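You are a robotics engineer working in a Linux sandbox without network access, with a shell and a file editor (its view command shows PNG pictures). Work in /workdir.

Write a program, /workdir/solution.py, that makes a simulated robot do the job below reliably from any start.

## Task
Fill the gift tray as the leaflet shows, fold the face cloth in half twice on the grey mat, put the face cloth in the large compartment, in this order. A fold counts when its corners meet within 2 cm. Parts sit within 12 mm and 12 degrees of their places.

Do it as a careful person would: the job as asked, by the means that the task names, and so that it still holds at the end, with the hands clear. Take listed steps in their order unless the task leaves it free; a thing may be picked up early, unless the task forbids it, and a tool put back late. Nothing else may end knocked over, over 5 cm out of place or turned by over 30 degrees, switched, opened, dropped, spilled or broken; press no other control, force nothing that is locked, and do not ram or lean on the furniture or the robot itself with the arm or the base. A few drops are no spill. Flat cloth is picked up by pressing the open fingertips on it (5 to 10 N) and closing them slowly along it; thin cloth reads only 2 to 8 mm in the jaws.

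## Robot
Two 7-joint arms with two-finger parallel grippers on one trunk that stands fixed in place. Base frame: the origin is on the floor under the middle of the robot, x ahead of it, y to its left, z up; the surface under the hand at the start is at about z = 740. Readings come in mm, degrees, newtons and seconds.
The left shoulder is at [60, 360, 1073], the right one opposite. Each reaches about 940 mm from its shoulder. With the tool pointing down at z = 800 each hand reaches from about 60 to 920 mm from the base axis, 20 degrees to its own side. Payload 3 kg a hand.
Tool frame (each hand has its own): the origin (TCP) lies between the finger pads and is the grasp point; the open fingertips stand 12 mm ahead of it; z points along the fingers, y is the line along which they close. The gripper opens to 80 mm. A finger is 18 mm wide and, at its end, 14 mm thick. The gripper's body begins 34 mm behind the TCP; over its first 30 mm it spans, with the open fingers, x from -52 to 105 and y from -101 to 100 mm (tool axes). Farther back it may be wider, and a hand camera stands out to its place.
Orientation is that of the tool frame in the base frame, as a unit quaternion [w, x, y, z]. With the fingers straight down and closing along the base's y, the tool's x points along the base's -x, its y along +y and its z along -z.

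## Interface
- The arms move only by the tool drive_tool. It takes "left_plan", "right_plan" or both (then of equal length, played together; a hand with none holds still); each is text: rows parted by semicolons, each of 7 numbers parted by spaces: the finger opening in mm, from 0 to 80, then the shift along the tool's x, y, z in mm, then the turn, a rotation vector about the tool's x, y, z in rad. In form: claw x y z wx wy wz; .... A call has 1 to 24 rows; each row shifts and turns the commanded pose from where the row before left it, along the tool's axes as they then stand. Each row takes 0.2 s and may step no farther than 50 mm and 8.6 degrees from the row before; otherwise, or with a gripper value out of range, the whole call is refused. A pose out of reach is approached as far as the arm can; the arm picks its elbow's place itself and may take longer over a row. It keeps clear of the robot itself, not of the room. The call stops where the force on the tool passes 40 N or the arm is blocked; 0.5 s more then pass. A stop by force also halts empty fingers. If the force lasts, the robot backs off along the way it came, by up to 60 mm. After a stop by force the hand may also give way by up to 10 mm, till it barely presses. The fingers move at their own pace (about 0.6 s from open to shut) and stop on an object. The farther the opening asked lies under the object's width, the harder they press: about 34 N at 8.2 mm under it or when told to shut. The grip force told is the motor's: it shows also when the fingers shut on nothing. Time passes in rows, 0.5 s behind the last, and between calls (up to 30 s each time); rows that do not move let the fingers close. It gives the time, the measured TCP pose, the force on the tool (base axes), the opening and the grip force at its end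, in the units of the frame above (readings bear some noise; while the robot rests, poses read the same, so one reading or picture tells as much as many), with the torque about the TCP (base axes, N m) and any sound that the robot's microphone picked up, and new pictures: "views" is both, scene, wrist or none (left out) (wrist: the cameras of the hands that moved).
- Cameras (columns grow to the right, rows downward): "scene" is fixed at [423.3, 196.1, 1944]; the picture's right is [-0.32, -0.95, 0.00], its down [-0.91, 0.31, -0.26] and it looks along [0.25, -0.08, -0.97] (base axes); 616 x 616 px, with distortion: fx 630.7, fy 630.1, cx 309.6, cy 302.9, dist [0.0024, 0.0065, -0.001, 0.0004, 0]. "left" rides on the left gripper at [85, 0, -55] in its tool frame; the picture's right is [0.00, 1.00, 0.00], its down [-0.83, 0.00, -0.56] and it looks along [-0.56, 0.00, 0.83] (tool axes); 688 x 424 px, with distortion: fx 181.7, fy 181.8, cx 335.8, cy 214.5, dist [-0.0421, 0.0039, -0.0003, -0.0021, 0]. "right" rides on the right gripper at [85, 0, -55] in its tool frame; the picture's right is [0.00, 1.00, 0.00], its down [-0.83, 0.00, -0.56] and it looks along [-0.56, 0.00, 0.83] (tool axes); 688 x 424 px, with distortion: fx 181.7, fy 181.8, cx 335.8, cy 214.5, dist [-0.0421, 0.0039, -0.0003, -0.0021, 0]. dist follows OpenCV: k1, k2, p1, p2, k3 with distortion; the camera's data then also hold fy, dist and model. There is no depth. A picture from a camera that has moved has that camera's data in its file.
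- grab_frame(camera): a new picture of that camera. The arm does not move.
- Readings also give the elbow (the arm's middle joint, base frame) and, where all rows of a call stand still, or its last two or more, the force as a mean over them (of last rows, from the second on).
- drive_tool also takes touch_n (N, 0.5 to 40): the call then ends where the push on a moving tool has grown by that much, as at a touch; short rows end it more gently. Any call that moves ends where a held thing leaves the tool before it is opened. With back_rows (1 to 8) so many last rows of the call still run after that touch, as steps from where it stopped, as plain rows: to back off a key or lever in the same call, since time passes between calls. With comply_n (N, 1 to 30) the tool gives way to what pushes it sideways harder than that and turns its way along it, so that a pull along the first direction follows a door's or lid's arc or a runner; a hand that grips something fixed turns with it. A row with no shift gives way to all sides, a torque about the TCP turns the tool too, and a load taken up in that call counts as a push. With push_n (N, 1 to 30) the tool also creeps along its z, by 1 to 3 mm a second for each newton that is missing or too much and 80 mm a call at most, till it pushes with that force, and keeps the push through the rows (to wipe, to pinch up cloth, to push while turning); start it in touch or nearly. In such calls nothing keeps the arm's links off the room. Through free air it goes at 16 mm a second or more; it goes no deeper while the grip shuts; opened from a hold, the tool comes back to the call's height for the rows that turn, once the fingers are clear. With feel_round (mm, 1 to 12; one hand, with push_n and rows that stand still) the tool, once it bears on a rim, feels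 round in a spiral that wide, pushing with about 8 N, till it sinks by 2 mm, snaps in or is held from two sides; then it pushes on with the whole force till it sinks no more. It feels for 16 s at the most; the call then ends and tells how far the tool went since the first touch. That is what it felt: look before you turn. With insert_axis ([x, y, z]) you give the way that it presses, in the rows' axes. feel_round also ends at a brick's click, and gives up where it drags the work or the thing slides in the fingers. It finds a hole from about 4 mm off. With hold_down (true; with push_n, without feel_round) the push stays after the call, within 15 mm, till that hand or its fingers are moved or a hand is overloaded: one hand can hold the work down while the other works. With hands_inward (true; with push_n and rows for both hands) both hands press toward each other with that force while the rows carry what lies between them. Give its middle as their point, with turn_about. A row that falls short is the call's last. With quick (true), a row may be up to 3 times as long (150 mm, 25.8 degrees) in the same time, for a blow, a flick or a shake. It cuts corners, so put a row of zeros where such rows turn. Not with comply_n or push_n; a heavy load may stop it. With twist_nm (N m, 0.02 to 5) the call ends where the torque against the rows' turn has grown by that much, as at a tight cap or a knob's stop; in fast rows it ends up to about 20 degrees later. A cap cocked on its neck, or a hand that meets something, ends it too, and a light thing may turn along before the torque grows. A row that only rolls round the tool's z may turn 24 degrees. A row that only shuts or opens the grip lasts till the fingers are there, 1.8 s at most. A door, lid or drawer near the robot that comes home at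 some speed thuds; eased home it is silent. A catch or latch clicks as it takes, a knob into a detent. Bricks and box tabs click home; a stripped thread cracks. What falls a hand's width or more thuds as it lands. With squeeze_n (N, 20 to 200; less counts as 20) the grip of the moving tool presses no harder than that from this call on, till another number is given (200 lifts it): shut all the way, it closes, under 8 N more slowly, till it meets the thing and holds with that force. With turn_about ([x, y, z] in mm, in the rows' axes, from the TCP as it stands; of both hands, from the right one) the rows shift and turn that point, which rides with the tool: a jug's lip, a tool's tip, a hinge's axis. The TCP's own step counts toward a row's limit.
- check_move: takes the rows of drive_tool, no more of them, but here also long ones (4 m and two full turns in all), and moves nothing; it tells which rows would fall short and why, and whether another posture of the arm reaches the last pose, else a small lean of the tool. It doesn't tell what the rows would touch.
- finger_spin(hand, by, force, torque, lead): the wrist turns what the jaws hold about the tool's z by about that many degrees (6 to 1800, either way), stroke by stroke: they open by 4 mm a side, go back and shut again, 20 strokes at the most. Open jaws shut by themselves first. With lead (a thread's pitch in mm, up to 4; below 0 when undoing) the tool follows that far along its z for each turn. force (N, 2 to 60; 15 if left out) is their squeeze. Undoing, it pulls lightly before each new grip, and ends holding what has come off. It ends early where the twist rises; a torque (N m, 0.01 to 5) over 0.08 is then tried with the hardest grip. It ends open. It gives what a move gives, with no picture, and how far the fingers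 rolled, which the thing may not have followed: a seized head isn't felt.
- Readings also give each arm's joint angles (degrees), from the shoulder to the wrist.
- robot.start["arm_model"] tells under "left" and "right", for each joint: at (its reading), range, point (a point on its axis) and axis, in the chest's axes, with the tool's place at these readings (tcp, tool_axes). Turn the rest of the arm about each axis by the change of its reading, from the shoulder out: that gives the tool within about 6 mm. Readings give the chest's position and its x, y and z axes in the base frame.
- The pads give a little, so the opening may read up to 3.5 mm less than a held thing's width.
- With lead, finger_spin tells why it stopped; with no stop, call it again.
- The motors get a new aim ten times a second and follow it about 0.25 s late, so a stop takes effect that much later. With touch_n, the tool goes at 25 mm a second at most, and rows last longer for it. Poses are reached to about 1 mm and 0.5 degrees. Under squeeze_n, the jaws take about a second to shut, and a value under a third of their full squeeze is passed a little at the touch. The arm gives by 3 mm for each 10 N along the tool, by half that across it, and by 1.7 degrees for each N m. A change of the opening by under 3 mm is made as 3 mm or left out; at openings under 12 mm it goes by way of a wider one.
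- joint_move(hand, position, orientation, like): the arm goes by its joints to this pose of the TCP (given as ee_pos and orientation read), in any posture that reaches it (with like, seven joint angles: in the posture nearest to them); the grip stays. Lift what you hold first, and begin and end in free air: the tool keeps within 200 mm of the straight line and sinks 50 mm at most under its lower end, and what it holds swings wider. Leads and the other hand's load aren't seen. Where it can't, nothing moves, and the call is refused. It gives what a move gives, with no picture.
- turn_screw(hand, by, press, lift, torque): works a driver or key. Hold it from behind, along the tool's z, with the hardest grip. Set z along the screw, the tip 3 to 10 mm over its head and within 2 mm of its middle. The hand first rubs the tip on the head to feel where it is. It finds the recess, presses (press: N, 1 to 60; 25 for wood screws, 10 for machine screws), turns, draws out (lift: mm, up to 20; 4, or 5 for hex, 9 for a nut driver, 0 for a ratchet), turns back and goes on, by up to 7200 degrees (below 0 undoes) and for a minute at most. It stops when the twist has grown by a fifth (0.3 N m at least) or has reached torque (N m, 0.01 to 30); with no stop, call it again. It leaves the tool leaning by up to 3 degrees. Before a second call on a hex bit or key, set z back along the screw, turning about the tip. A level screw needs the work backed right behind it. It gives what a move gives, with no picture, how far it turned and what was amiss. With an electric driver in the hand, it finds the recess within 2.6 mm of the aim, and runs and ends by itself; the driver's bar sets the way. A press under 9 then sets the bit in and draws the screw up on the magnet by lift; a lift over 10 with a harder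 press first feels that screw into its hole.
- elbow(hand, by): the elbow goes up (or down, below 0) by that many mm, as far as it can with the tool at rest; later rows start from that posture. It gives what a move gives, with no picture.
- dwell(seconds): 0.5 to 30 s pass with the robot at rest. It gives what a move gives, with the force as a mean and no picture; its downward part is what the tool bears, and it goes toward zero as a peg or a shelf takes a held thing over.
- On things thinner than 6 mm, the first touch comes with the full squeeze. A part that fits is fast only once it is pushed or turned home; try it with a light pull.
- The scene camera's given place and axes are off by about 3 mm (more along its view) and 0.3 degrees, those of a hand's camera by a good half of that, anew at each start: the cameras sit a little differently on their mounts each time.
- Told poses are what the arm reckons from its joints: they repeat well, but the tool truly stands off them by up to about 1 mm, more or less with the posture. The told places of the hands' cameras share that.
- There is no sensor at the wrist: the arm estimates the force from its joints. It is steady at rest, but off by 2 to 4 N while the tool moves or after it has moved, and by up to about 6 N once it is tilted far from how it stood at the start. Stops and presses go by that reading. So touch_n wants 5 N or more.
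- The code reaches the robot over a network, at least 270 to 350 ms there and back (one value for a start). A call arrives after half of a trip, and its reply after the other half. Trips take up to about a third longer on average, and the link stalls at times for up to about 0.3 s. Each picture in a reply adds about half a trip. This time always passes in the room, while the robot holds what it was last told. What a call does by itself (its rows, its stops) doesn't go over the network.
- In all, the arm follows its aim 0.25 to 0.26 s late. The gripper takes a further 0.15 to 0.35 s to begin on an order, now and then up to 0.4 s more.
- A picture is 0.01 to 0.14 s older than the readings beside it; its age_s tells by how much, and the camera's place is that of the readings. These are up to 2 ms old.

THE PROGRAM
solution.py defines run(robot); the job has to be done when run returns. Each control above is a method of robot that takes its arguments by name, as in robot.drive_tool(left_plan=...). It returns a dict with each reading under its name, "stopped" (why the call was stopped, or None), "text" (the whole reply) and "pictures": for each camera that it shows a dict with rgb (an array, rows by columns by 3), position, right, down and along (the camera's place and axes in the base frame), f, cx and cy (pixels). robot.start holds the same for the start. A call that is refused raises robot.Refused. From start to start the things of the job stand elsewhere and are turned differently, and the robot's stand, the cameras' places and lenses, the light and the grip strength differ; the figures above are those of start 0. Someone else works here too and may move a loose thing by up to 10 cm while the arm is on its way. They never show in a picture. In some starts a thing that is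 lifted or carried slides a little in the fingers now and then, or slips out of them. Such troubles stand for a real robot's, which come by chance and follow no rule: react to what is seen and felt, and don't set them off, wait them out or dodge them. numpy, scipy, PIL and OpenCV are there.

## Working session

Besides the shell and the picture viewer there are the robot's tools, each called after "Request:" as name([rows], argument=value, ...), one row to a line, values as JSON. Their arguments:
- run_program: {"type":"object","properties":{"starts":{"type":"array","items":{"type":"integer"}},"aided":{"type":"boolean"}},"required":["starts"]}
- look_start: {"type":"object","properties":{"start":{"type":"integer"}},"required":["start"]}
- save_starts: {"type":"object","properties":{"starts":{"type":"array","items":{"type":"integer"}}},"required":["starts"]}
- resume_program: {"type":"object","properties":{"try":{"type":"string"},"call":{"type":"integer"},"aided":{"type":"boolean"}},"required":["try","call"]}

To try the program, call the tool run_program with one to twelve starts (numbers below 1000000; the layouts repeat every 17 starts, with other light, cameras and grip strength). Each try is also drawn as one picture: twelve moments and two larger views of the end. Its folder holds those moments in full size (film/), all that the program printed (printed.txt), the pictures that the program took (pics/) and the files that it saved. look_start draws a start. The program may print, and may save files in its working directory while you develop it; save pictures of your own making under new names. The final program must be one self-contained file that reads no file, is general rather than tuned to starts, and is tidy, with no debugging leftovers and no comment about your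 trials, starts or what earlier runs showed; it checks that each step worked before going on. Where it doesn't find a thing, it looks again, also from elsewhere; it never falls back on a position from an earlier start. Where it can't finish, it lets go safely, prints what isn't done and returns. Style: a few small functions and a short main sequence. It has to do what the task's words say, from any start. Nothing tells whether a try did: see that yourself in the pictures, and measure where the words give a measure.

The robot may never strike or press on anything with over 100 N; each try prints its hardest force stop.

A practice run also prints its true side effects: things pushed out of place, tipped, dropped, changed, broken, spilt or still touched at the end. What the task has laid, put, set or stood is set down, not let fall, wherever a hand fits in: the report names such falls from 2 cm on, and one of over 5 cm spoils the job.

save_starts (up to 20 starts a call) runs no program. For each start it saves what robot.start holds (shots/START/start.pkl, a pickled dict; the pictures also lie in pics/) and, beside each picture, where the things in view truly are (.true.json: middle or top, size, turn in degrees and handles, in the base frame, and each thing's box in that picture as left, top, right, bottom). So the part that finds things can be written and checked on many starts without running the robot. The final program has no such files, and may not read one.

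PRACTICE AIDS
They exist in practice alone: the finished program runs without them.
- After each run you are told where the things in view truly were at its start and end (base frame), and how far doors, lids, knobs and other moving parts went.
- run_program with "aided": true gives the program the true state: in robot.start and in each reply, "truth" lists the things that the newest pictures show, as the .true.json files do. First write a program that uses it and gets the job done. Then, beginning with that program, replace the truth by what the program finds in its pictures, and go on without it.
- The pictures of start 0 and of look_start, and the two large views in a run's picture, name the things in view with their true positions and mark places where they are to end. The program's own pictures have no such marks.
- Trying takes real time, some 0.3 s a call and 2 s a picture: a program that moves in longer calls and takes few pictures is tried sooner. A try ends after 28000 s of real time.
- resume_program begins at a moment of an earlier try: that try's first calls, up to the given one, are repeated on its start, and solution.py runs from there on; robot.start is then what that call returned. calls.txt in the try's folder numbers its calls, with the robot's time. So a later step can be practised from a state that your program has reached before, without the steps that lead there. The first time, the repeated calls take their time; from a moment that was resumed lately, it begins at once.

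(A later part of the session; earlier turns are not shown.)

Request:
run_program(starts=[0,1,2,5,6,7,8,15,16], aided=true)

```text
start 0: the program ran to its end; ended at 1023 s after 436 calls; force stops 0; side effects: none; picture: runs/027_start0/film.png
truly, at the start (base frame, mm): soap dish middle [870.0, 426.0, 752.0], turned -58.0 degrees; gift soap middle [736.0, 364.0, 752.0], turned -3.0 degrees; lip balm stick middle [582.0, 407.0, 770.0], turned -60.0 degrees; face cloth middle [677.0, 124.0, 764.0], its own corners [[686.0, 186.0, 746.0], [627.0, 113.0, 745.0], [721.0, -12.0, 745.0], [746.0, 189.0, 745.0]], 32% lying open; grey mat top [705.0, 90.0, 742.0], turned -90.0 degrees; large compartment top [628.0, -225.0, 746.0], turned -90.0 degrees; gift tray middle [675.0, -225.0, 754.0], turned -90.0 degrees; thumb nut middle [545.0, 695.0, 748.0], turned -90.0 degrees; brown mailer left inner wall middle [630.0, -454.0, 741.0], turned to -0.0 degrees (shut 90.0, open 0.0); side wall middle [627.0, 532.0, 768.0], turned -90.0 degrees; brown mailer left wall top middle [630.0, -485.0, 741.0], turned to -0.0 degrees (shut 90.0, open 0.0)
truly, at the end (base frame, mm): soap dish middle [768.0, -205.0, 758.0], turned -90.0 degrees; gift soap middle [768.0, -207.0, 774.0], turned -90.0 degrees; lip balm stick middle [769.0, -291.0, 776.0], turned -61.0 degrees; face cloth middle [632.0, -235.0, 759.0], its own corners [[570.0, -172.0, 756.0], [571.0, -164.0, 762.0], [568.0, -177.0, 775.0], [573.0, -173.0, 749.0]], 26% lying open; grey mat top [705.0, 90.0, 742.0], turned -90.0 degrees; large compartment top [628.0, -225.0, 746.0], turned -90.0 degrees; brown mailer left front ear middle [550.0, -528.0, 741.0], turned to -0.0 degrees (shut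 90.0, open 0.0); side wall middle [627.0, 532.0, 768.0], turned -90.0 degrees; brown mailer left inner wall middle [630.0, -454.0, 741.0], turned to -0.0 degrees (shut 90.0, open 0.0); brown mailer left wall top middle [630.0, -485.0, 741.0], turned to -0.0 degrees (shut 90.0, open 0.0); brown mailer left outer wall middle [630.0, -517.0, 741.0], turned to -0.0 degrees (shut 90.0, open 0.0); side wall middle [672.0, 532.0, 768.0], turned -90.0 degrees; long divider middle [717.0, 532.0, 768.0], turned -90.0 degrees; brown mailer front wall middle [549.0, -635.0, 741.0], turned to 0.0 degrees (shut 90.0, open 0.0); board holder middle [695.0, 532.0, 749.0], turned -90.0 degrees; brown mailer left back ear middle [709.0, -528.0, 741.0], turned to 0.0 degrees (shut 90.0, open 0.0)
truly, parts that move: brown mailer left inner wall turns from 90 (shut) to 0 (open) degrees: -0 at the start, -0 to -0 on the way, -0 at the end; brown mailer left wall top turns from 90 (shut) to 0 (open) degrees: -0 at the start, -0 to -0 on the way, -0 at the end; brown mailer left front ear turns from 90 (shut) to 0 (open) degrees: -0 at the start, -0 to -0 on the way, -0 at the end; brown mailer left outer wall turns from 90 (shut) to 0 (open) degrees: -0 at the start, -0 to -0 on the way, -0 at the end; brown mailer left back ear turns from 90 (shut) to 0 (open) degrees: 0 at the start, 0 to 0 on the way, 0 at the end; brown mailer left lid wing turns from 90 (shut) to 0 (open) degrees: 0 at the start, 0 to 0 on the way, 0 at the end; brown mailer front wall turns from 90 (shut) to 0 (open) degrees: 0 at the start, 0 to 0 on the way, 0 at the end; brown mailer back wall turns from 90 (shut) to 0 (open) degrees: -0 at the start, -0 to -0 on the way, -0 at the end
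Looking again: stopped in row 13 (left hand): the held thing left the tool; the commanded pose is now the measured one
Starting over with the face cloth: a place was out of reach
G fold 10 [[-10,1],[-3,10]] (0.1s)
G slide 10 [[-3,2],[-3,10]] by [10.  0.] (0.1s)
G fold 14 [[-4,5],[-5,12],[-7,-2]] (0.1s)
G short16 14 [[-4,5],[-5,12],[-7,-2]] (0.0s)
G short16 13 [[-3,1],[-2,9],[-5,-4]] (0.0s)
Done.
REAL 1473

start 1: the program ran to its end; ended at 1607 s after 832 calls; force stops 0; side effects: none; picture: runs/027_start1/film.png
truly, at the start (base frame, mm): soap dish middle [617.0, 251.0, 752.0], turned 155.0 degrees; gift soap middle [502.0, 270.0, 752.0], turned 153.0 degrees; lip balm stick middle [773.0, 238.0, 770.0], turned -96.0 degrees; face cloth middle [685.0, -49.0, 763.0], its own corners [[700.0, 23.0, 748.0], [628.0, -42.0, 745.0], [690.0, -184.0, 745.0], [762.0, 5.0, 745.0]], 32% lying open; grey mat top [655.0, -10.0, 742.0], turned -90.0 degrees; large compartment top [578.0, -325.0, 746.0], turned -90.0 degrees; thumb nut middle [495.0, 595.0, 748.0], turned -90.0 degrees; short divider middle [555.0, 880.0, 768.0], turned 0.0 degrees; slab mould base middle [645.0, 700.0, 784.0], turned -90.0 degrees; short divider middle [555.0, 920.0, 768.0], turned 0.0 degrees; board holder middle [555.0, 940.0, 749.0], turned 0.0 degrees; gift tray middle [625.0, -325.0, 754.0], turned -90.0 degrees; side wall middle [577.0, 432.0, 768.0], turned -90.0 degrees; side wall middle [622.0, 432.0, 768.0], turned -90.0 degrees; clamp bar middle [780.0, 700.0, 746.0], turned -90.0 degrees; long divider middle [667.0, 432.0, 768.0], turned -90.0 degrees
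truly, at the end (base frame, mm): soap dish middle [721.0, -306.0, 758.0], turned 90.0 degrees; gift soap middle [720.0, -306.0, 774.0], turned 90.0 degrees; lip balm stick middle [719.0, -391.0, 776.0], turned -95.0 degrees; face cloth middle [582.0, -332.0, 759.0], its own corners [[520.0, -270.0, 749.0], [521.0, -263.0, 757.0], [514.0, -266.0, 762.0], [526.0, -274.0, 774.0]], 26% lying open; grey mat top [655.0, -10.0, 742.0], turned -90.0 degrees; large compartment top [578.0, -325.0, 746.0], turned -90.0 degrees; side wall middle [577.0, 432.0, 768.0], turned -90.0 degrees; side wall middle [622.0, 432.0, 768.0], turned -90.0 degrees; long divider middle [667.0, 432.0, 768.0], turned -90.0 degrees; board holder middle [645.0, 432.0, 749.0], turned -90.0 degrees; gift tray middle [625.0, -325.0, 754.0], turned -90.0 degrees; brown mailer left inner wall middle [580.0, -554.0, 741.0], turned to -0.0 degrees (shut 90.0, open 0.0); thumb nut middle [495.0, 595.0, 748.0], turned -90.0 degrees; long divider middle [712.0, 432.0, 768.0], turned -90.0 degrees; brown mailer left wall top middle [580.0, -585.0, 741.0], turned to -0.0 degrees (shut 90.0, open 0.0); brown mailer left front ear middle [500.0, -628.0, 741.0], turned to -0.0 degrees (shut 90.0, open 0.0)
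truly, parts that move: brown mailer left inner wall turns from 90 (shut) to 0 (open) degrees: -0 at the start, -0 to -0 on the way, -0 at the end; brown mailer left wall top turns from 90 (shut) to 0 (open) degrees: -0 at the start, -0 to -0 on the way, -0 at the end; brown mailer left outer wall turns from 90 (shut) to 0 (open) degrees: -0 at the start, -0 to -0 on the way, -0 at the end; brown mailer left back ear turns from 90 (shut) to 0 (open) degrees: 0 at the start, 0 to 0 on the way, 0 at the end; brown mailer left lid wing turns from 90 (shut) to 0 (open) degrees: 0 at the start, 0 to 0 on the way, 0 at the end; brown mailer left front ear turns from 90 (shut) to 0 (open) degrees: -0 at the start, -0 to -0 on the way, -0 at the end; brown mailer front wall turns from 90 (shut) to 0 (open) degrees: 0 at the start, 0 to 0 on the way, 0 at the end; brown mailer back wall turns from 90 (shut) to 0 (open) degrees: -0 at the start, -0 to -0 on the way, -0 at the end
gain: a place was out of reach
Looking again: a place was out of reach
Looking again: a place was out of reach
Looking again: a place was out of reach
Looking again: a place was out of reach
Looking again: a place was out of reach
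Looking again: a place was out of reach
Looking again: a place was out of reach
Looking again: a place was out of reach
Starting over with the face cloth: the face cloth could not be spread out
Looking again: a place was out of reach
Looking again: a place was out of reach
Looking again: a place was out of reach
Looking again: a place was out of reach
Looking again: a place was out of reach
Looking again: a place was out of reach
Looking again: a place was out of reach
Looking again: a place was out of reach
Looking again: a place was out of reach
Looking again: a place was out of reach
Looking again: a place was out of reach
Looking again: a place was out of reach
Looking again: a place was out of reach
Looking again: a place was out of reach
Starting over with the face cloth: the face cloth could not be spread out
Looking again: a place was out of reach
Looking again: a place was out of reach
Looking again: a place was out of reach
Looking again: a place was out of reach
Looking again: a place was out of reach
Looking again: a place was out of reach
Looking again: a place was out of reach
Looking again: a place was out of reach
Looking again: a place was out of reach
Looking again: a place was out of reach
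Looking again: a place was out of reach
Looking again: a place was out of reach
Looking again: a place was out of reach
Looking again: a place was out of reach
Starting over with the face cloth: the face cloth could not be spread out
Looking again: a place was out of reach
Looking again: a place was out of reach
Looking again: a place was out of reach
Looking again: a place was out of reach
Looking again: a place was out of reach
Looking again: a place was out of reach
Looking again: a place was out of reach
Looking again: a place was out of reach
Looking again: a place was out of reach
Looking again: a place was out of reach
Looking again: a place was out of reach
Looking again: a place was out of reach
Looking again: a place was out of reach
Looking again: a place was out of reach
Starting over with the face cloth: the face cloth could not be spread out
G fold 18 [[-3,7],[-13,13]] (0.1s)
G fold 15 [[-3,8],[-7,7],[8,4]] (0.0s)
G short6 15 [[-3,8],[-7,7],[8,4]] (0.0s)
G short12 14 [[1,7],[-6,4],[6,-4]] (0.0s)
Done.
REAL 2053

start 2: the program ran to its end; ended at 1381 s after 793 calls; force stops 0; side effects: none; picture: runs/027_start2/film.png
truly, at the start (base frame, mm): soap dish middle [806.0, 407.0, 752.0], turned -154.0 degrees; gift soap middle [502.0, 398.0, 752.0], turned 93.0 degrees; lip balm stick middle [610.0, 352.0, 770.0], turned -97.0 degrees; face cloth middle [652.0, 39.0, 764.0], its own corners [[669.0, 112.0, 749.0], [605.0, 48.0, 745.0], [676.0, -91.0, 745.0], [729.0, 98.0, 745.0]], 31% lying open; grey mat top [655.0, 90.0, 742.0], turned -90.0 degrees; large compartment top [578.0, -225.0, 746.0], turned -90.0 degrees; gift tray middle [625.0, -225.0, 754.0], turned -90.0 degrees; side wall middle [622.0, 532.0, 768.0],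 turned -90.0 degrees; side wall middle [577.0, 532.0, 768.0], turned -90.0 degrees; long divider middle [667.0, 532.0, 768.0], turned -90.0 degrees; long divider middle [712.0, 532.0, 768.0], turned -90.0 degrees; board holder middle [645.0, 532.0, 749.0], turned -90.0 degrees; brown mailer left inner wall middle [580.0, -454.0, 741.0], turned to -0.0 degrees (shut 90.0, open 0.0)
truly, at the end (base frame, mm): soap dish middle [721.0, -206.0, 758.0], turned 90.0 degrees; gift soap middle [720.0, -204.0, 774.0], turned 90.0 degrees; lip balm stick middle [719.0, -291.0, 776.0], turned -97.0 degrees; face cloth middle [652.0, 39.0, 764.0], its own corners [[669.0, 112.0, 749.0], [605.0, 48.0, 745.0], [676.0, -91.0, 745.0], [729.0, 98.0, 745.0]], 31% lying open; grey mat top [655.0, 90.0, 742.0], turned -90.0 degrees; large compartment top [578.0, -225.0, 746.0], turned -90.0 degrees; gift tray middle [625.0, -225.0, 754.0], turned -90.0 degrees; gift tray leaflet middle [951.0, -13.0, 873.0], turned -90.0 degrees; brown mailer left inner wall middle [580.0, -454.0, 741.0], turned to -0.0 degrees (shut 90.0, open 0.0); side wall middle [577.0, 532.0, 768.0], turned -90.0 degrees; side wall middle [622.0, 532.0, 768.0], turned -90.0 degrees; long divider middle [667.0, 532.0, 768.0], turned -90.0 degrees; board holder middle [645.0, 532.0, 749.0], turned -90.0 degrees; brown mailer left wall top middle [580.0, -485.0, 741.0], turned to -0.0 degrees (shut 90.0, open 0.0); long divider middle [712.0, 532.0, 768.0], turned -90.0 degrees
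truly, parts that move: brown mailer left inner wall turns from 90 (shut) to 0 (open) degrees: -0 at the start, -0 to -0 on the way, -0 at the end; brown mailer left wall top turns from 90 (shut) to 0 (open) degrees: -0 at the start, -0 to -0 on the way, -0 at the end; brown mailer left outer wall turns from 90 (shut) to 0 (open) degrees: -0 at the start, -0 to -0 on the way, -0 at the end; brown mailer left front ear turns from 90 (shut) to 0 (open) degrees: -0 at the start, -0 to -0 on the way, -0 at the end; brown mailer left back ear turns from 90 (shut) to 0 (open) degrees: 0 at the start, 0 to 0 on the way, 0 at the end; brown mailer left lid wing turns from 90 (shut) to 0 (open) degrees: 0 at the start, 0 to 0 on the way, 0 at the end; brown mailer front wall turns from 90 (shut) to 0 (open) degrees: 0 at the start, 0 to 0 on the way, 0 at the end; brown mailer back wall turns from 90 (shut) to 0 (open) degrees: -0 at the start, -0 to -0 on the way, -0 at the end
again: a place was out of reach
Looking again: a place was out of reach
Looking again: a place was out of reach
Looking again: a place was out of reach
Looking again: a place was out of reach
Looking again: a place was out of reach
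Looking again: a place was out of reach
Looking again: a place was out of reach
Looking again: a place was out of reach
Looking again: a place was out of reach
Starting over with the face cloth: the face cloth could not be spread out
Looking again: a place was out of reach
Looking again: a place was out of reach
Looking again: a place was out of reach
Looking again: a place was out of reach
Looking again: a place was out of reach
Looking again: a place was out of reach
Looking again: a place was out of reach
Looking again: a place was out of reach
Looking again: a place was out of reach
Looking again: a place was out of reach
Looking again: a place was out of reach
Looking again: a place was out of reach
Looking again: a place was out of reach
Looking again: a place was out of reach
Starting over with the face cloth: the face cloth could not be spread out
Looking again: a place was out of reach
Looking again: a place was out of reach
Looking again: a place was out of reach
Looking again: a place was out of reach
Looking again: a place was out of reach
Looking again: a place was out of reach
Looking again: a place was out of reach
Looking again: a place was out of reach
Looking again: a place was out of reach
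Looking again: a place was out of reach
Looking again: a place was out of reach
Looking again: a place was out of reach
Looking again: a place was out of reach
Looking again: a place was out of reach
Starting over with the face cloth: the face cloth could not be spread out
Looking again: a place was out of reach
Looking again: a place was out of reach
Looking again: a place was out of reach
Looking again: a place was out of reach
Looking again: a place was out of reach
Looking again: a place was out of reach
Looking again: a place was out of reach
Looking again: a place was out of reach
Looking again: a place was out of reach
Looking again: a place was out of reach
Looking again: a place was out of reach
Looking again: a place was out of reach
Looking again: a place was out of reach
Looking again: a place was out of reach
Starting over with the face cloth: the face cloth could not be spread out
Stopped, because the face cloth does not lie folded in the large compartment. Not done: fold and put away the face cloth.
REAL 1646

start 5: the program ran to its end; ended at 272 s after 125 calls; force stops 0; side effects: none; picture: runs/027_start5/film.png
truly, at the start (base frame, mm): soap dish middle [756.0, 278.0, 752.0], turned -27.0 degrees; gift soap middle [552.0, 339.0, 752.0], turned -72.0 degrees; lip balm stick middle [653.0, 291.0, 770.0], turned 4.0 degrees; face cloth middle [719.0, 53.0, 763.0], its own corners [[731.0, 113.0, 749.0], [664.0, 43.0, 745.0], [739.0, -88.0, 745.0], [775.0, 110.0, 745.0]], 32% lying open; grey mat top [705.0, 40.0, 742.0], turned -90.0 degrees; large compartment top [628.0, -275.0, 746.0], turned -90.0 degrees; gift tray middle [675.0, -275.0, 754.0], turned -90.0 degrees; side wall middle [627.0, 482.0, 768.0], turned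 -90.0 degrees; side wall middle [672.0, 482.0, 768.0], turned -90.0 degrees; long divider middle [717.0, 482.0, 768.0], turned -90.0 degrees; board holder middle [695.0, 482.0, 749.0], turned -90.0 degrees; long divider middle [762.0, 482.0, 768.0], turned -90.0 degrees; brown mailer left inner wall middle [630.0, -504.0, 741.0], turned to -0.0 degrees (shut 90.0, open 0.0); brown mailer left wall top middle [630.0, -535.0, 741.0], turned to -0.0 degrees (shut 90.0, open 0.0)
truly, at the end (base frame, mm): soap dish middle [768.0, -253.0, 758.0], turned -90.0 degrees; gift soap middle [613.0, -75.0, 754.0], turned -61.0 degrees; lip balm stick middle [653.0, 291.0, 770.0], turned 4.0 degrees; face cloth middle [719.0, 53.0, 763.0], its own corners [[731.0, 113.0, 749.0], [664.0, 43.0, 745.0], [739.0, -88.0, 745.0], [775.0, 110.0, 745.0]], 32% lying open; grey mat top [705.0, 40.0, 742.0], turned -90.0 degrees; large compartment top [629.0, -271.0, 746.0], turned -91.0 degrees; brown mailer left inner wall middle [630.0, -504.0, 741.0], turned to -0.0 degrees (shut 90.0, open 0.0); side wall middle [627.0, 482.0, 768.0], turned -90.0 degrees; brown mailer left front ear middle [550.0, -578.0, 741.0], turned to -0.0 degrees (shut 90.0, open 0.0); brown mailer left wall top middle [630.0, -535.0, 741.0], turned to -0.0 degrees (shut 90.0, open 0.0); side wall middle [672.0, 482.0, 768.0], turned -90.0 degrees; brown mailer left outer wall middle [630.0, -567.0, 741.0], turned to -0.0 degrees (shut 90.0, open 0.0); gift tray middle [676.0, -271.0, 754.0], turned -91.0 degrees; long divider middle [717.0, 482.0, 768.0], turned -90.0 degrees; board holder middle [695.0, 482.0, 749.0], turned -90.0 degrees; brown mailer left back ear middle [709.0, -578.0, 741.0], turned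 to 0.0 degrees (shut 90.0, open 0.0)
truly, parts that move: brown mailer left inner wall turns from 90 (shut) to 0 (open) degrees: -0 at the start, -0 to -0 on the way, -0 at the end; brown mailer left wall top turns from 90 (shut) to 0 (open) degrees: -0 at the start, -0 to -0 on the way, -0 at the end; brown mailer left outer wall turns from 90 (shut) to 0 (open) degrees: -0 at the start, -0 to -0 on the way, -0 at the end; brown mailer left back ear turns from 90 (shut) to 0 (open) degrees: 0 at the start, 0 to 0 on the way, 0 at the end; brown mailer left lid wing turns from 90 (shut) to 0 (open) degrees: 0 at the start, 0 to 0 on the way, 0 at the end; brown mailer left front ear turns from 90 (shut) to 0 (open) degrees: -0 at the start, -0 to -0 on the way, -0 at the end; brown mailer front wall turns from 90 (shut) to 0 (open) degrees: 0 at the start, 0 to 0 on the way, 0 at the end; brown mailer back wall turns from 90 (shut) to 0 (open) degrees: -0 at the start, -0 to -0 on the way, -0 at the end
Looking again: the gift soap is not in the fingers
Looking again: a place was out of reach
Looking again: a place was out of reach
Looking again: a place was out of reach
Looking again: a place was out of reach
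Looking again: a place was out of reach
Looking again: a place was out of reach
Looking again: a place was out of reach
Looking again: a place was out of reach
Looking again: a place was out of reach
Looking again: a place was out of reach
Looking again: a place was out of reach
Looking again: a place was out of reach
Stopped, because the gift soap is not in its place. Not done: put the gift soap in the tray; put the lip balm in the tray; fold an
REAL 355

start 6: the program ran to its end; ended at 1158 s after 539 calls; force stops 0; side effects: none; picture: runs/027_start6/film.png
truly, at the start (base frame, mm): soap dish middle [698.0, 213.0, 752.0], turned 88.0 degrees; gift soap middle [600.0, 202.0, 752.0], turned 57.0 degrees; lip balm stick middle [809.0, 247.0, 770.0], turned 98.0 degrees; face cloth middle [727.0, -23.0, 764.0], its own corners [[764.0, 47.0, 747.0], [679.0, -2.0, 745.0], [674.0, -145.0, 745.0], [820.0, 0.0, 747.0]], 32% lying open; grey mat top [655.0, -60.0, 742.0], turned -90.0 degrees; large compartment top [578.0, -375.0, 746.0], turned -90.0 degrees; side wall middle [577.0, 382.0, 768.0], turned -90.0 degrees; side wall middle [622.0, 382.0, 768.0], turned -90.0 degrees; long divider middle [667.0, 382.0, 768.0], turned -90.0 degrees; board holder middle [645.0, 382.0, 749.0], turned -90.0 degrees; long divider middle [712.0, 382.0, 768.0], turned -90.0 degrees; gift tray middle [625.0, -375.0, 754.0], turned -90.0 degrees
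truly, at the end (base frame, mm): soap dish middle [719.0, -356.0, 758.0], turned 90.0 degrees; gift soap middle [719.0, -358.0, 774.0], turned 90.0 degrees; lip balm stick middle [719.0, -442.0, 776.0], turned 98.0 degrees; face cloth middle [582.0, -381.0, 759.0], its own corners [[513.0, -325.0, 749.0], [520.0, -320.0, 755.0], [514.0, -315.0, 762.0], [516.0, -326.0, 772.0]], 26% lying open; grey mat top [655.0, -60.0, 742.0], turned -90.0 degrees; large compartment top [578.0, -375.0, 746.0], turned -90.0 degrees; side wall middle [577.0, 382.0, 768.0], turned -90.0 degrees; side wall middle [622.0, 382.0, 768.0], turned -90.0 degrees; thumb nut middle [495.0, 545.0, 748.0], turned -90.0 degrees; long divider middle [667.0, 382.0, 768.0], turned -90.0 degrees; gift tray middle [625.0, -375.0, 754.0], turned -90.0 degrees; board holder middle [645.0, 382.0, 749.0], turned -90.0 degrees; long divider middle [712.0, 382.0, 768.0], turned -90.0 degrees; brown mailer left inner wall middle [580.0, -604.0, 741.0], turned to -0.0 degrees (shut 90.0, open 0.0); brown mailer left wall top middle [580.0, -635.0, 741.0], turned to -0.0 degrees (shut 90.0, open 0.0); brown mailer left front ear middle [500.0, -678.0, 741.0], turned to -0.0 degrees (shut 90.0, open 0.0)
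truly, parts that move: brown mailer left inner wall turns from 90 (shut) to 0 (open) degrees: -0 at the start, -0 to -0 on the way, -0 at the end; brown mailer left wall top turns from 90 (shut) to 0 (open) degrees: -0 at the start, -0 to -0 on the way, -0 at the end; brown mailer left back ear turns from 90 (shut) to 0 (open) degrees: 0 at the start, 0 to 0 on the way, 0 at the end; brown mailer left lid wing turns from 90 (shut) to 0 (open) degrees: 0 at the start, 0 to 0 on the way, 0 at the end; brown mailer left outer wall turns from 90 (shut) to 0 (open) degrees: -0 at the start, -0 to -0 on the way, -0 at the end; brown mailer left front ear turns from 90 (shut) to 0 (open) degrees: -0 at the start, -0 to -0 on the way, -0 at the end; brown mailer lid turns from 90 (shut) to 0 (open) degrees: -0 at the start, -0 to -0 on the way, -0 at the end; brown mailer tuck flap turns from 90 (shut) to 0 (open) degrees: -0 at the start, -0 to -0 on the way, -0 at the end
Looking again: stopped in row 9 (right hand): the held thing left the tool; the commanded pose is now the measured one
Looking again: stopped in row 4 (left hand): the held thing left the tool; the commanded pose is now the measured one
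Looking again: a place was out of reach
Looking again: a place was out of reach
Looking again: a place was out of reach
Looking again: a place was out of reach
Looking again: a place was out of reach
Looking again: a place was out of reach
Looking again: a place was out of reach
Looking again: a place was out of reach
Looking again: a place was out of reach
Looking again: a place was out of reach
Looking again: a place was out of reach
Looking again: a place was out of reach
Looking again: a place was out of reach
Starting over with the face cloth: the face cloth could not be spread out
G fold 20 [[4,3],[-17,12]] (0.1s)
G slide 6 [[4,3],[-1,6]] by [16.  0.] (0.0s)
G fold 11 [[4,5],[-1,11],[1,1]] (0.1s)
G short13 11 [[4,5],[-1,11],[1,1]] (0.0s)
G short13 11 [[7,5],[1,10],[3,-1]] (0.0s)
Done.
REAL 1604

start 7: the program ran to its end; ended at 1215 s after 599 calls; force stops 0; side effects: none; picture: runs/027_start7/film.png
truly, at the start (base frame, mm): soap dish middle [516.0, 263.0, 752.0], turned 1.0 degrees; gift soap middle [621.0, 237.0, 752.0], turned 162.0 degrees; lip balm stick middle [639.0, 296.0, 770.0], turned -176.0 degrees; face cloth middle [709.0, 44.0, 764.0], its own corners [[749.0, 108.0, 748.0], [661.0, 67.0, 745.0], [653.0, -75.0, 745.0], [804.0, 64.0, 747.0]], 32% lying open; grey mat top [655.0, -10.0, 742.0], turned -90.0 degrees; large compartment top [578.0, -325.0, 746.0], turned -90.0 degrees; gift tray middle [625.0, -325.0, 754.0], turned -90.0 degrees; side wall middle [577.0, 432.0, 768.0], turned -90.0 degrees; side wall middle [622.0, 432.0, 768.0], turned -90.0 degrees; long divider middle [667.0, 432.0, 768.0], turned -90.0 degrees; board holder middle [645.0, 432.0, 749.0], turned -90.0 degrees; long divider middle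 [712.0, 432.0, 768.0], turned -90.0 degrees; brown mailer left inner wall middle [580.0, -554.0, 741.0], turned to -0.0 degrees (shut 90.0, open 0.0)
truly, at the end (base frame, mm): soap dish middle [721.0, -305.0, 758.0], turned -90.0 degrees; gift soap middle [719.0, -307.0, 774.0], turned 90.0 degrees; lip balm stick middle [719.0, -390.0, 776.0], turned -176.0 degrees; face cloth middle [582.0, -332.0, 759.0], its own corners [[515.0, -272.0, 749.0], [522.0, -269.0, 753.0], [521.0, -262.0, 759.0], [518.0, -272.0, 772.0]], 26% lying open; grey mat top [655.0, -10.0, 742.0], turned -90.0 degrees; large compartment top [578.0, -325.0, 746.0], turned -90.0 degrees; side wall middle [577.0, 432.0, 768.0], turned -90.0 degrees; side wall middle [622.0, 432.0, 768.0], turned -90.0 degrees; long divider middle [667.0, 432.0, 768.0], turned -90.0 degrees; board holder middle [645.0, 432.0, 749.0], turned -90.0 degrees; gift tray middle [625.0, -325.0, 754.0], turned -90.0 degrees; brown mailer left inner wall middle [580.0, -554.0, 741.0], turned to -0.0 degrees (shut 90.0, open 0.0); thumb nut middle [495.0, 595.0, 748.0], turned -90.0 degrees; long divider middle [712.0, 432.0, 768.0], turned -90.0 degrees; brown mailer left wall top middle [580.0, -585.0, 741.0], turned to -0.0 degrees (shut 90.0, open 0.0); brown mailer left front ear middle [500.0, -628.0, 741.0], turned to -0.0 degrees (shut 90.0, open 0.0)
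truly, parts that move: brown mailer left inner wall turns from 90 (shut) to 0 (open) degrees: -0 at the start, -0 to -0 on the way, -0 at the end; brown mailer left wall top turns from 90 (shut) to 0 (open) degrees: -0 at the start, -0 to -0 on the way, -0 at the end; brown mailer left outer wall turns from 90 (shut) to 0 (open) degrees: -0 at the start, -0 to -0 on the way, -0 at the end; brown mailer left back ear turns from 90 (shut) to 0 (open) degrees: 0 at the start, 0 to 0 on the way, 0 at the end; brown mailer left lid wing turns from 90 (shut) to 0 (open) degrees: 0 at the start, 0 to 0 on the way, 0 at the end; brown mailer left front ear turns from 90 (shut) to 0 (open) degrees: -0 at the start, -0 to -0 on the way, -0 at the end; brown mailer back wall turns from 90 (shut) to 0 (open) degrees: -0 at the start, -0 to -0 on the way, -0 at the end; brown mailer front wall turns from 90 (shut) to 0 (open) degrees: 0 at the start, 0 to 0 on the way, 0 at the end
Looking again: the hand did not get to the soap dish
Looking again: the hand did not get to the soap dish
Looking again: a place was out of reach
Looking again: a place was out of reach
Looking again: a place was out of reach
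Looking again: a place was out of reach
Looking again: a place was out of reach
Looking again: a place was out of reach
Looking again: a place was out of reach
Looking again: a place was out of reach
Looking again: a place was out of reach
Looking again: a place was out of reach
Looking again: a place was out of reach
Looking again: a place was out of reach
Looking again: a place was out of reach
Starting over with the face cloth: the face cloth could not be spread out
Looking again: a place was out of reach
Looking again: a place was out of reach
Looking again: a place was out of reach
Looking again: a place was out of reach
Looking again: a place was out of reach
Looking again: a place was out of reach
Looking again: a place was out of reach
Looking again: a place was out of reach
Looking again: a place was out of reach
Looking again: a place was out of reach
Looking again: a place was out of reach
Looking again: a place was out of reach
Looking again: a place was out of reach
Looking again: a place was out of reach
Starting over with the face cloth: the face cloth could not be spread out
G fold 12 [[4,5],[1,12]] (0.1s)
G fold 13 [[4,5],[3,13],[1,5]] (0.1s)
G short10 13 [[4,5],[3,13],[1,5]] (0.0s)
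G short10 11 [[7,3],[6,10],[3,0]] (0.0s)
Done.
REAL 1649

start 8: the program ran to its end; ended at 1081 s after 440 calls; force stops 0; side effects: none; picture: runs/027_start8/film.png
truly, at the start (base frame, mm): soap dish middle [529.0, 305.0, 752.0], turned -127.0 degrees; gift soap middle [840.0, 340.0, 752.0], turned 38.0 degrees; lip balm stick middle [705.0, 322.0, 770.0], turned 58.0 degrees; face cloth middle [657.0, 42.0, 763.0], its own corners [[676.0, 109.0, 745.0], [604.0, 56.0, 745.0], [653.0, -94.0, 745.0], [740.0, 98.0, 746.0]], 34% lying open; grey mat top [655.0, 40.0, 742.0], turned -90.0 degrees; large compartment top [578.0, -275.0, 746.0], turned -90.0 degrees; side wall middle [622.0, 482.0, 768.0], turned -90.0 degrees; side wall middle [577.0, 482.0, 768.0], turned -90.0 degrees; long divider middle [667.0, 482.0, 768.0], turned -90.0 degrees; long divider middle [712.0, 482.0, 768.0], turned -90.0 degrees; board holder middle [645.0, 482.0, 749.0], turned -90.0 degrees; gift tray middle [625.0, -275.0, 754.0], turned -90.0 degrees; thumb nut middle [495.0, 645.0, 748.0], turned -90.0 degrees
truly, at the end (base frame, mm): soap dish middle [722.0, -249.0, 758.0], turned -90.0 degrees; gift soap middle [719.0, -248.0, 774.0], turned 90.0 degrees; lip balm stick middle [717.0, -335.0, 776.0], turned 58.0 degrees; face cloth middle [577.0, -278.0, 759.0], its own corners [[509.0, -223.0, 749.0], [509.0, -224.0, 772.0], [512.0, -212.0, 762.0], [510.0, -219.0, 754.0]], 26% lying open; grey mat top [655.0, 40.0, 742.0], turned -90.0 degrees; large compartment top [577.0, -269.0, 746.0], turned -90.0 degrees; side wall middle [577.0, 482.0, 768.0], turned -90.0 degrees; side wall middle [622.0, 482.0, 768.0], turned -90.0 degrees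; brown mailer left inner wall middle [580.0, -504.0, 741.0], turned to -0.0 degrees (shut 90.0, open 0.0); long divider middle [667.0, 482.0, 768.0], turned -90.0 degrees; brown mailer left wall top middle [580.0, -535.0, 741.0], turned to -0.0 degrees (shut 90.0, open 0.0); board holder middle [645.0, 482.0, 749.0], turned -90.0 degrees; brown mailer left front ear middle [500.0, -578.0, 741.0], turned to -0.0 degrees (shut 90.0, open 0.0); brown mailer left outer wall middle [580.0, -567.0, 741.0], turned to -0.0 degrees (shut 90.0, open 0.0); long divider middle [712.0, 482.0, 768.0], turned -90.0 degrees; gift tray middle [624.0, -269.0, 754.0], turned -90.0 degrees
truly, parts that move: brown mailer left inner wall turns from 90 (shut) to 0 (open) degrees: -0 at the start, -0 to -0 on the way, -0 at the end; brown mailer left wall top turns from 90 (shut) to 0 (open) degrees: -0 at the start, -0 to -0 on the way, -0 at the end; brown mailer left outer wall turns from 90 (shut) to 0 (open) degrees: -0 at the start, -0 to -0 on the way, -0 at the end; brown mailer left back ear turns from 90 (shut) to 0 (open) degrees: 0 at the start, 0 to 0 on the way, 0 at the end; brown mailer left lid wing turns from 90 (shut) to 0 (open) degrees: 0 at the start, 0 to 0 on the way, 0 at the end; brown mailer left front ear turns from 90 (shut) to 0 (open) degrees: -0 at the start, -0 to -0 on the way, -0 at the end; brown mailer front wall turns from 90 (shut) to 0 (open) degrees: 0 at the start, 0 to 0 on the way, 0 at the end; brown mailer back wall turns from 90 (shut) to 0 (open) degrees: -0 at the start, -0 to -0 on the way, -0 at the end
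Starting over with the face cloth: a place was out of reach
Starting over with the face cloth: a place was out of reach
G fold 12 [[1,6],[-1,12]] (0.1s)
G fold 15 [[1,5],[3,15],[-1,5]] (0.0s)
G short12 15 [[1,5],[3,15],[-1,5]] (0.0s)
G short14 12 [[1,4],[3,11],[0,-1]] (0.0s)
Done.
REAL 1637

start 15: the program ran to its end; ended at 1708 s after 825 calls; force stops 0; side effects: none; picture: runs/027_start15/film.png
truly, at the start (base frame, mm): soap dish middle [679.0, 305.0, 752.0], turned -142.0 degrees; gift soap middle [551.0, 291.0, 752.0], turned -106.0 degrees; lip balm stick middle [935.0, 211.0, 770.0], turned 36.0 degrees; face cloth middle [687.0, 95.0, 764.0], its own corners [[714.0, 154.0, 746.0], [633.0, 110.0, 745.0], [655.0, -39.0, 745.0], [758.0, 121.0, 745.0]], 31% lying open; grey mat top [655.0, 40.0, 742.0], turned -90.0 degrees; large compartment top [578.0, -275.0, 746.0], turned -90.0 degrees; thumb nut middle [495.0, 645.0, 748.0], turned -90.0 degrees; gift tray middle [625.0, -275.0, 754.0], turned -90.0 degrees; short divider middle [555.0, 930.0, 768.0], turned 0.0 degrees; slab mould base middle [645.0, 750.0, 784.0], turned -90.0 degrees; short divider middle [555.0, 970.0, 768.0], turned 0.0 degrees; board holder middle [555.0, 990.0, 749.0], turned 0.0 degrees; side wall middle [577.0, 482.0, 768.0], turned -90.0 degrees; side wall middle [622.0, 482.0, 768.0], turned -90.0 degrees; long divider middle [667.0, 482.0, 768.0], turned -90.0 degrees; board holder middle [645.0, 482.0, 749.0], turned -90.0 degrees
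truly, at the end (base frame, mm): soap dish middle [719.0, -256.0, 758.0], turned -90.0 degrees; gift soap middle [718.0, -258.0, 774.0], turned -90.0 degrees; lip balm stick middle [717.0, -341.0, 776.0], turned 40.0 degrees; face cloth middle [581.0, -280.0, 759.0], its own corners [[524.0, -214.0, 749.0], [525.0, -209.0, 756.0], [522.0, -210.0, 762.0], [525.0, -216.0, 774.0]], 26% lying open; grey mat top [655.0, 40.0, 742.0], turned -90.0 degrees; large compartment top [577.0, -275.0, 746.0], turned -90.0 degrees; side wall middle [577.0, 482.0, 768.0], turned -90.0 degrees; side wall middle [622.0, 482.0, 768.0], turned -90.0 degrees; brown mailer left inner wall middle [580.0, -504.0, 741.0], turned to -0.0 degrees (shut 90.0, open 0.0); long divider middle [667.0, 482.0, 768.0], turned -90.0 degrees; brown mailer left wall top middle [580.0, -535.0, 741.0], turned to -0.0 degrees (shut 90.0, open 0.0); board holder middle [645.0, 482.0, 749.0], turned -90.0 degrees; brown mailer left front ear middle [500.0, -578.0, 741.0], turned to -0.0 degrees (shut 90.0, open 0.0); brown mailer left outer wall middle [580.0, -567.0, 741.0], turned to -0.0 degrees (shut 90.0, open 0.0); gift tray middle [624.0, -275.0, 754.0], turned -90.0 degrees; long divider middle [712.0, 482.0, 768.0], turned -90.0 degrees
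truly, parts that move: brown mailer left inner wall turns from 90 (shut) to 0 (open) degrees: -0 at the start, -0 to -0 on the way, -0 at the end; brown mailer left wall top turns from 90 (shut) to 0 (open) degrees: -0 at the start, -0 to -0 on the way, -0 at the end; brown mailer left outer wall turns from 90 (shut) to 0 (open) degrees: -0 at the start, -0 to -0 on the way, -0 at the end; brown mailer left back ear turns from 90 (shut) to 0 (open) degrees: 0 at the start, 0 to 0 on the way, 0 at the end; brown mailer left lid wing turns from 90 (shut) to 0 (open) degrees: 0 at the start, 0 to 0 on the way, 0 at the end; brown mailer left front ear turns from 90 (shut) to 0 (open) degrees: -0 at the start, -0 to -0 on the way, -0 at the end; brown mailer front wall turns from 90 (shut) to 0 (open) degrees: 0 at the start, 0 to 0 on the way, 0 at the end; brown mailer back wall turns from 90 (shut) to 0 (open) degrees: -0 at the start, -0 to -0 on the way, -0 at the end
Looking again: the soap dish is not in the fingers
Looking again: the hand did not get to the soap dish
Looking again: the lip balm is not where it was expected
Looking again: a place was out of reach
Looking again: a place was out of reach
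Looking again: a place was out of reach
Looking again: a place was out of reach
Looking again: a place was out of reach
Looking again: a place was out of reach
Looking again: a place was out of reach
Looking again: a place was out of reach
Looking again: a place was out of reach
Looking again: a place was out of reach
Looking again: a place was out of reach
Looking again: a place was out of reach
Looking again: a place was out of reach
Starting over with the face cloth: the face cloth could not be spread out
Looking again: a place was out of reach
Looking again: a place was out of reach
Looking again: a place was out of reach
Looking again: a place was out of reach
Looking again: a place was out of reach
Looking again: a place was out of reach
Looking again: a place was out of reach
Looking again: a place was out of reach
Looking again: a place was out of reach
Looking again: a place was out of reach
Looking again: a place was out of reach
Looking again: a place was out of reach
Looking again: a place was out of reach
Looking again: a place was out of reach
Starting over with the face cloth: the face cloth could not be spread out
Looking again: a place was out of reach
Looking again: a place was out of reach
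Looking again: a place was out of reach
Looking again: a place was out of reach
Looking again: a place was out of reach
Looking again: a place was out of reach
Looking again: a place was out of reach
Looking again: a place was out of reach
Looking again: a place was out of reach
Looking again: the face cloth is not in the fingers
G fold 12 [[-10,2],[-3,12]] (0.1s)
G fold 11 [[-8,6],[-11,4],[-7,1]] (0.0s)
G short7 11 [[-8,6],[-11,4],[-7,1]] (0.0s)
G short6 8 [[1,5],[-3,4],[1,-3]] (0.0s)
Done.
REAL 2254

start 16: the program ran to its end; ended at 753 s after 335 calls; force stops 0; side effects: none; picture: runs/027_start16/film.png
truly, at the start (base frame, mm): soap dish middle [588.0, 214.0, 753.0], turned 143.0 degrees; gift soap middle [763.0, 243.0, 752.0], turned -22.0 degrees; lip balm stick middle [498.0, 297.0, 770.0], turned -23.0 degrees; face cloth middle [698.0, -2.0, 763.0], its own corners [[718.0, 62.0, 747.0], [642.0, 5.0, 745.0], [700.0, -137.0, 745.0], [776.0, 52.0, 746.0]], 32% lying open; grey mat top [655.0, -10.0, 742.0], turned -90.0 degrees; large compartment top [578.0, -325.0, 746.0], turned -90.0 degrees; side wall middle [622.0, 432.0, 768.0], turned -90.0 degrees; side wall middle [577.0, 432.0, 768.0], turned -90.0 degrees; long divider middle [667.0, 432.0, 768.0], turned -90.0 degrees; long divider middle [712.0, 432.0, 768.0], turned -90.0 degrees; board holder middle [645.0, 432.0, 749.0], turned -90.0 degrees; gift tray middle [625.0, -325.0, 754.0], turned -90.0 degrees; thumb nut middle [495.0, 595.0, 748.0], turned -90.0 degrees
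truly, at the end (base frame, mm): soap dish middle [723.0, -310.0, 758.0], turned 91.0 degrees; gift soap middle [721.0, -307.0, 774.0], turned -92.0 degrees; lip balm stick middle [718.0, -395.0, 776.0], turned -21.0 degrees; face cloth middle [582.0, -335.0, 759.0], its own corners [[523.0, -271.0, 755.0], [522.0, -261.0, 759.0], [515.0, -275.0, 773.0], [520.0, -275.0, 749.0]], 26% lying open; grey mat top [655.0, -10.0, 742.0], turned -90.0 degrees; large compartment top [577.0, -329.0, 746.0], turned -90.0 degrees; side wall middle [577.0, 432.0, 768.0], turned -90.0 degrees; side wall middle [622.0, 432.0, 768.0], turned -90.0 degrees; long divider middle [667.0, 432.0, 768.0], turned -90.0 degrees; board holder middle [645.0, 432.0, 749.0], turned -90.0 degrees; gift tray middle [624.0, -329.0, 754.0], turned -90.0 degrees; brown mailer left inner wall middle [580.0, -554.0, 741.0], turned to -0.0 degrees (shut 90.0, open 0.0); thumb nut middle [495.0, 595.0, 748.0], turned -90.0 degrees; long divider middle [712.0, 432.0, 768.0], turned -90.0 degrees; brown mailer left wall top middle [580.0, -585.0, 741.0], turned to -0.0 degrees (shut 90.0, open 0.0); brown mailer left front ear middle [500.0, -628.0, 741.0], turned to -0.0 degrees (shut 90.0, open 0.0)
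truly, parts that move: brown mailer left inner wall turns from 90 (shut) to 0 (open) degrees: -0 at the start, -0 to -0 on the way, -0 at the end; brown mailer left wall top turns from 90 (shut) to 0 (open) degrees: -0 at the start, -0 to -0 on the way, -0 at the end; brown mailer left outer wall turns from 90 (shut) to 0 (open) degrees: -0 at the start, -0 to -0 on the way, -0 at the end; brown mailer left back ear turns from 90 (shut) to 0 (open) degrees: 0 at the start, 0 to 0 on the way, 0 at the end; brown mailer left lid wing turns from 90 (shut) to 0 (open) degrees: 0 at the start, 0 to 0 on the way, 0 at the end; brown mailer left front ear turns from 90 (shut) to 0 (open) degrees: -0 at the start, -0 to -0 on the way, -0 at the end; brown mailer front wall turns from 90 (shut) to 0 (open) degrees: 0 at the start, 0 to 0 on the way, 0 at the end; brown mailer back wall turns from 90 (shut) to 0 (open) degrees: -0 at the start, -0 to -0 on the way, -0 at the end
G fold 11 [[4,4],[0,11]] (0.1s)
G fold 15 [[3,6],[2,15],[1,2]] (0.0s)
G short16 15 [[3,6],[2,15],[1,2]] (0.0s)
G short16 15 [[3,3],[1,9],[-4,-6]] (0.0s)
G slide 15 [[3,4],[2,14],[-5,0]] by [-0.  9.] (0.0s)
G short16 15 [[3,4],[2,14],[-5,0]] (0.0s)
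Done.
REAL 1106
```

```bash
cd /workdir; for s in 5 2 0 8; do echo "== $s"; grep -n -m2 -B5 "out of reach" runs/027_start$s/log.txt | cut -c1-260; done
```

```text
== 5
150- #111 t251 r336 l[597.  -47.3 760. ] a[122  26 -42] F[ 1 -2 -2] w42.2 stopped in row 10 (left hand): touch  gift soap ([613, -75, 754], -61, 0)
151-  > set_down 0.0 (0.0s)
152- #112 t252 r338 l[597.  -47.3 760. ] a[122  26 -42] F[ 1 -2 -2] w56.0  
153- #113 t254 r340 l[596.3 -47.  850.7] a[122  26 -42] F[ 0 -3 -2] w56.0  
154- #114 t258 r343 l[546.3 194.8 938.3] a[ 59  13 -20] F[ 1 -3 -1] w69.0  
155:Looking again: a place was out of reach
156- #115 t259 r344 l[544.6 199.8 939.8] a[ 58  13 -20] F[ 1 -2 -2] w80.0  
157:Looking again: a place was out of reach
== 2
269- #204 look right 
270-  > cloth_outline top01 rect [662.6  18.1 207.5 152.4  83.9] (0.4s)
271-  > misfit 92.7 (0.0s)
272-  > choose_bites {'left': Bite(edge=array([599.7, 104. ]), inward=array([0.9, 0.3]), yaw=np.float64(-69.88741171092452)), 'right': Bite(edge=array([669.6, -72.6]), inward=array([0.9, 0.3]), yaw=np.float64(110.11258828907549))} (0.0s)
273- #205 t454 r550 l[626.8 117.  875. ] a[-73   4   0] F[-2  2 -1] w43.0 r[683.9 -66.8 850.2] a[110   4   2] F[1 0 2] w43.0  
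274:Looking again: a place was out of reach
--
281- #212 look right 
282-  > cloth_outline top02 rect [663.   17.  209.8 150.1  84.4] (0.4s)
283-  > misfit 93.8 (0.0s)
284-  > choose_bites {'left': Bite(edge=array([600.7, 103.9]), inward=array([0.9, 0.3]), yaw=np.float64(-71.08891992543614)), 'right': Bite(edge=array([668.7, -74.4]), inward=array([0.9, 0.3]), yaw=np.float64(108.91108007456387))} (0.0s)
285- #213 t465 r564 l[603.4 113.4 867.7] a[-73   4   0] F[-1  0  0] w43.0 r[682.5 -68.8 848.8] a[109   4   2] F[2 2 1] w43.0  
286:Looking again: a place was out of reach
== 0
340- #264 t629 r950 l[536.9 184.8 879.6] a[30  0  0] F[ 0 -2 -2] w79.9  
341- #265 look left 
342-  > exact_corner 3 [537.4 185.3] (0.1s)
343-  > flatten  (3.0s)
344- #266 t636 r958 l[774.  166.3 850.6] a[-86  -5   0] F[-1 -1 -1] w42.8 r[784.2 -66.5 850.2] a[90 -5  0] F[1 1 1] w42.8  
345:Starting over with the face cloth: a place was out of reach
== 8
340- #268 t658 r1119 l[468.6 153.3 881.6] a[23  0  0] F[ 0  0 -1] w80.1  
341- #269 look left 
342-  > exact_corner 3 [464.7 156.1] (0.1s)
343-  > flatten  (4.5s)
344- #270 t664 r1125 l[688.6 146.2 852.1] a[-77  -5   0] F[-1  1 -1] w45.1 r[ 705.4 -111.2  860.6] a[87 -5  0] F[ 3  0 -2] w44.9  
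345:Starting over with the face cloth: a place was out of reach
--
384- #303 t744 r1211 l[468.  153.8 880. ] a[23  0  0] F[-1 -1 -1] w80.1  
385- #304 look left 
386-  > exact_corner 3 [464.2 155.9] (0.1s)
387-  > flatten  (1.1s)
388- #305 t751 r1219 l[704.  147.5 850.2] a[-84  -5   0] F[ 0 -1  0] w42.0 r[721.9 -92.2 848.5] a[92 -5  0] F[ 2  1 -1] w41.8  
389:Starting over with the face cloth: a place was out of reach
```

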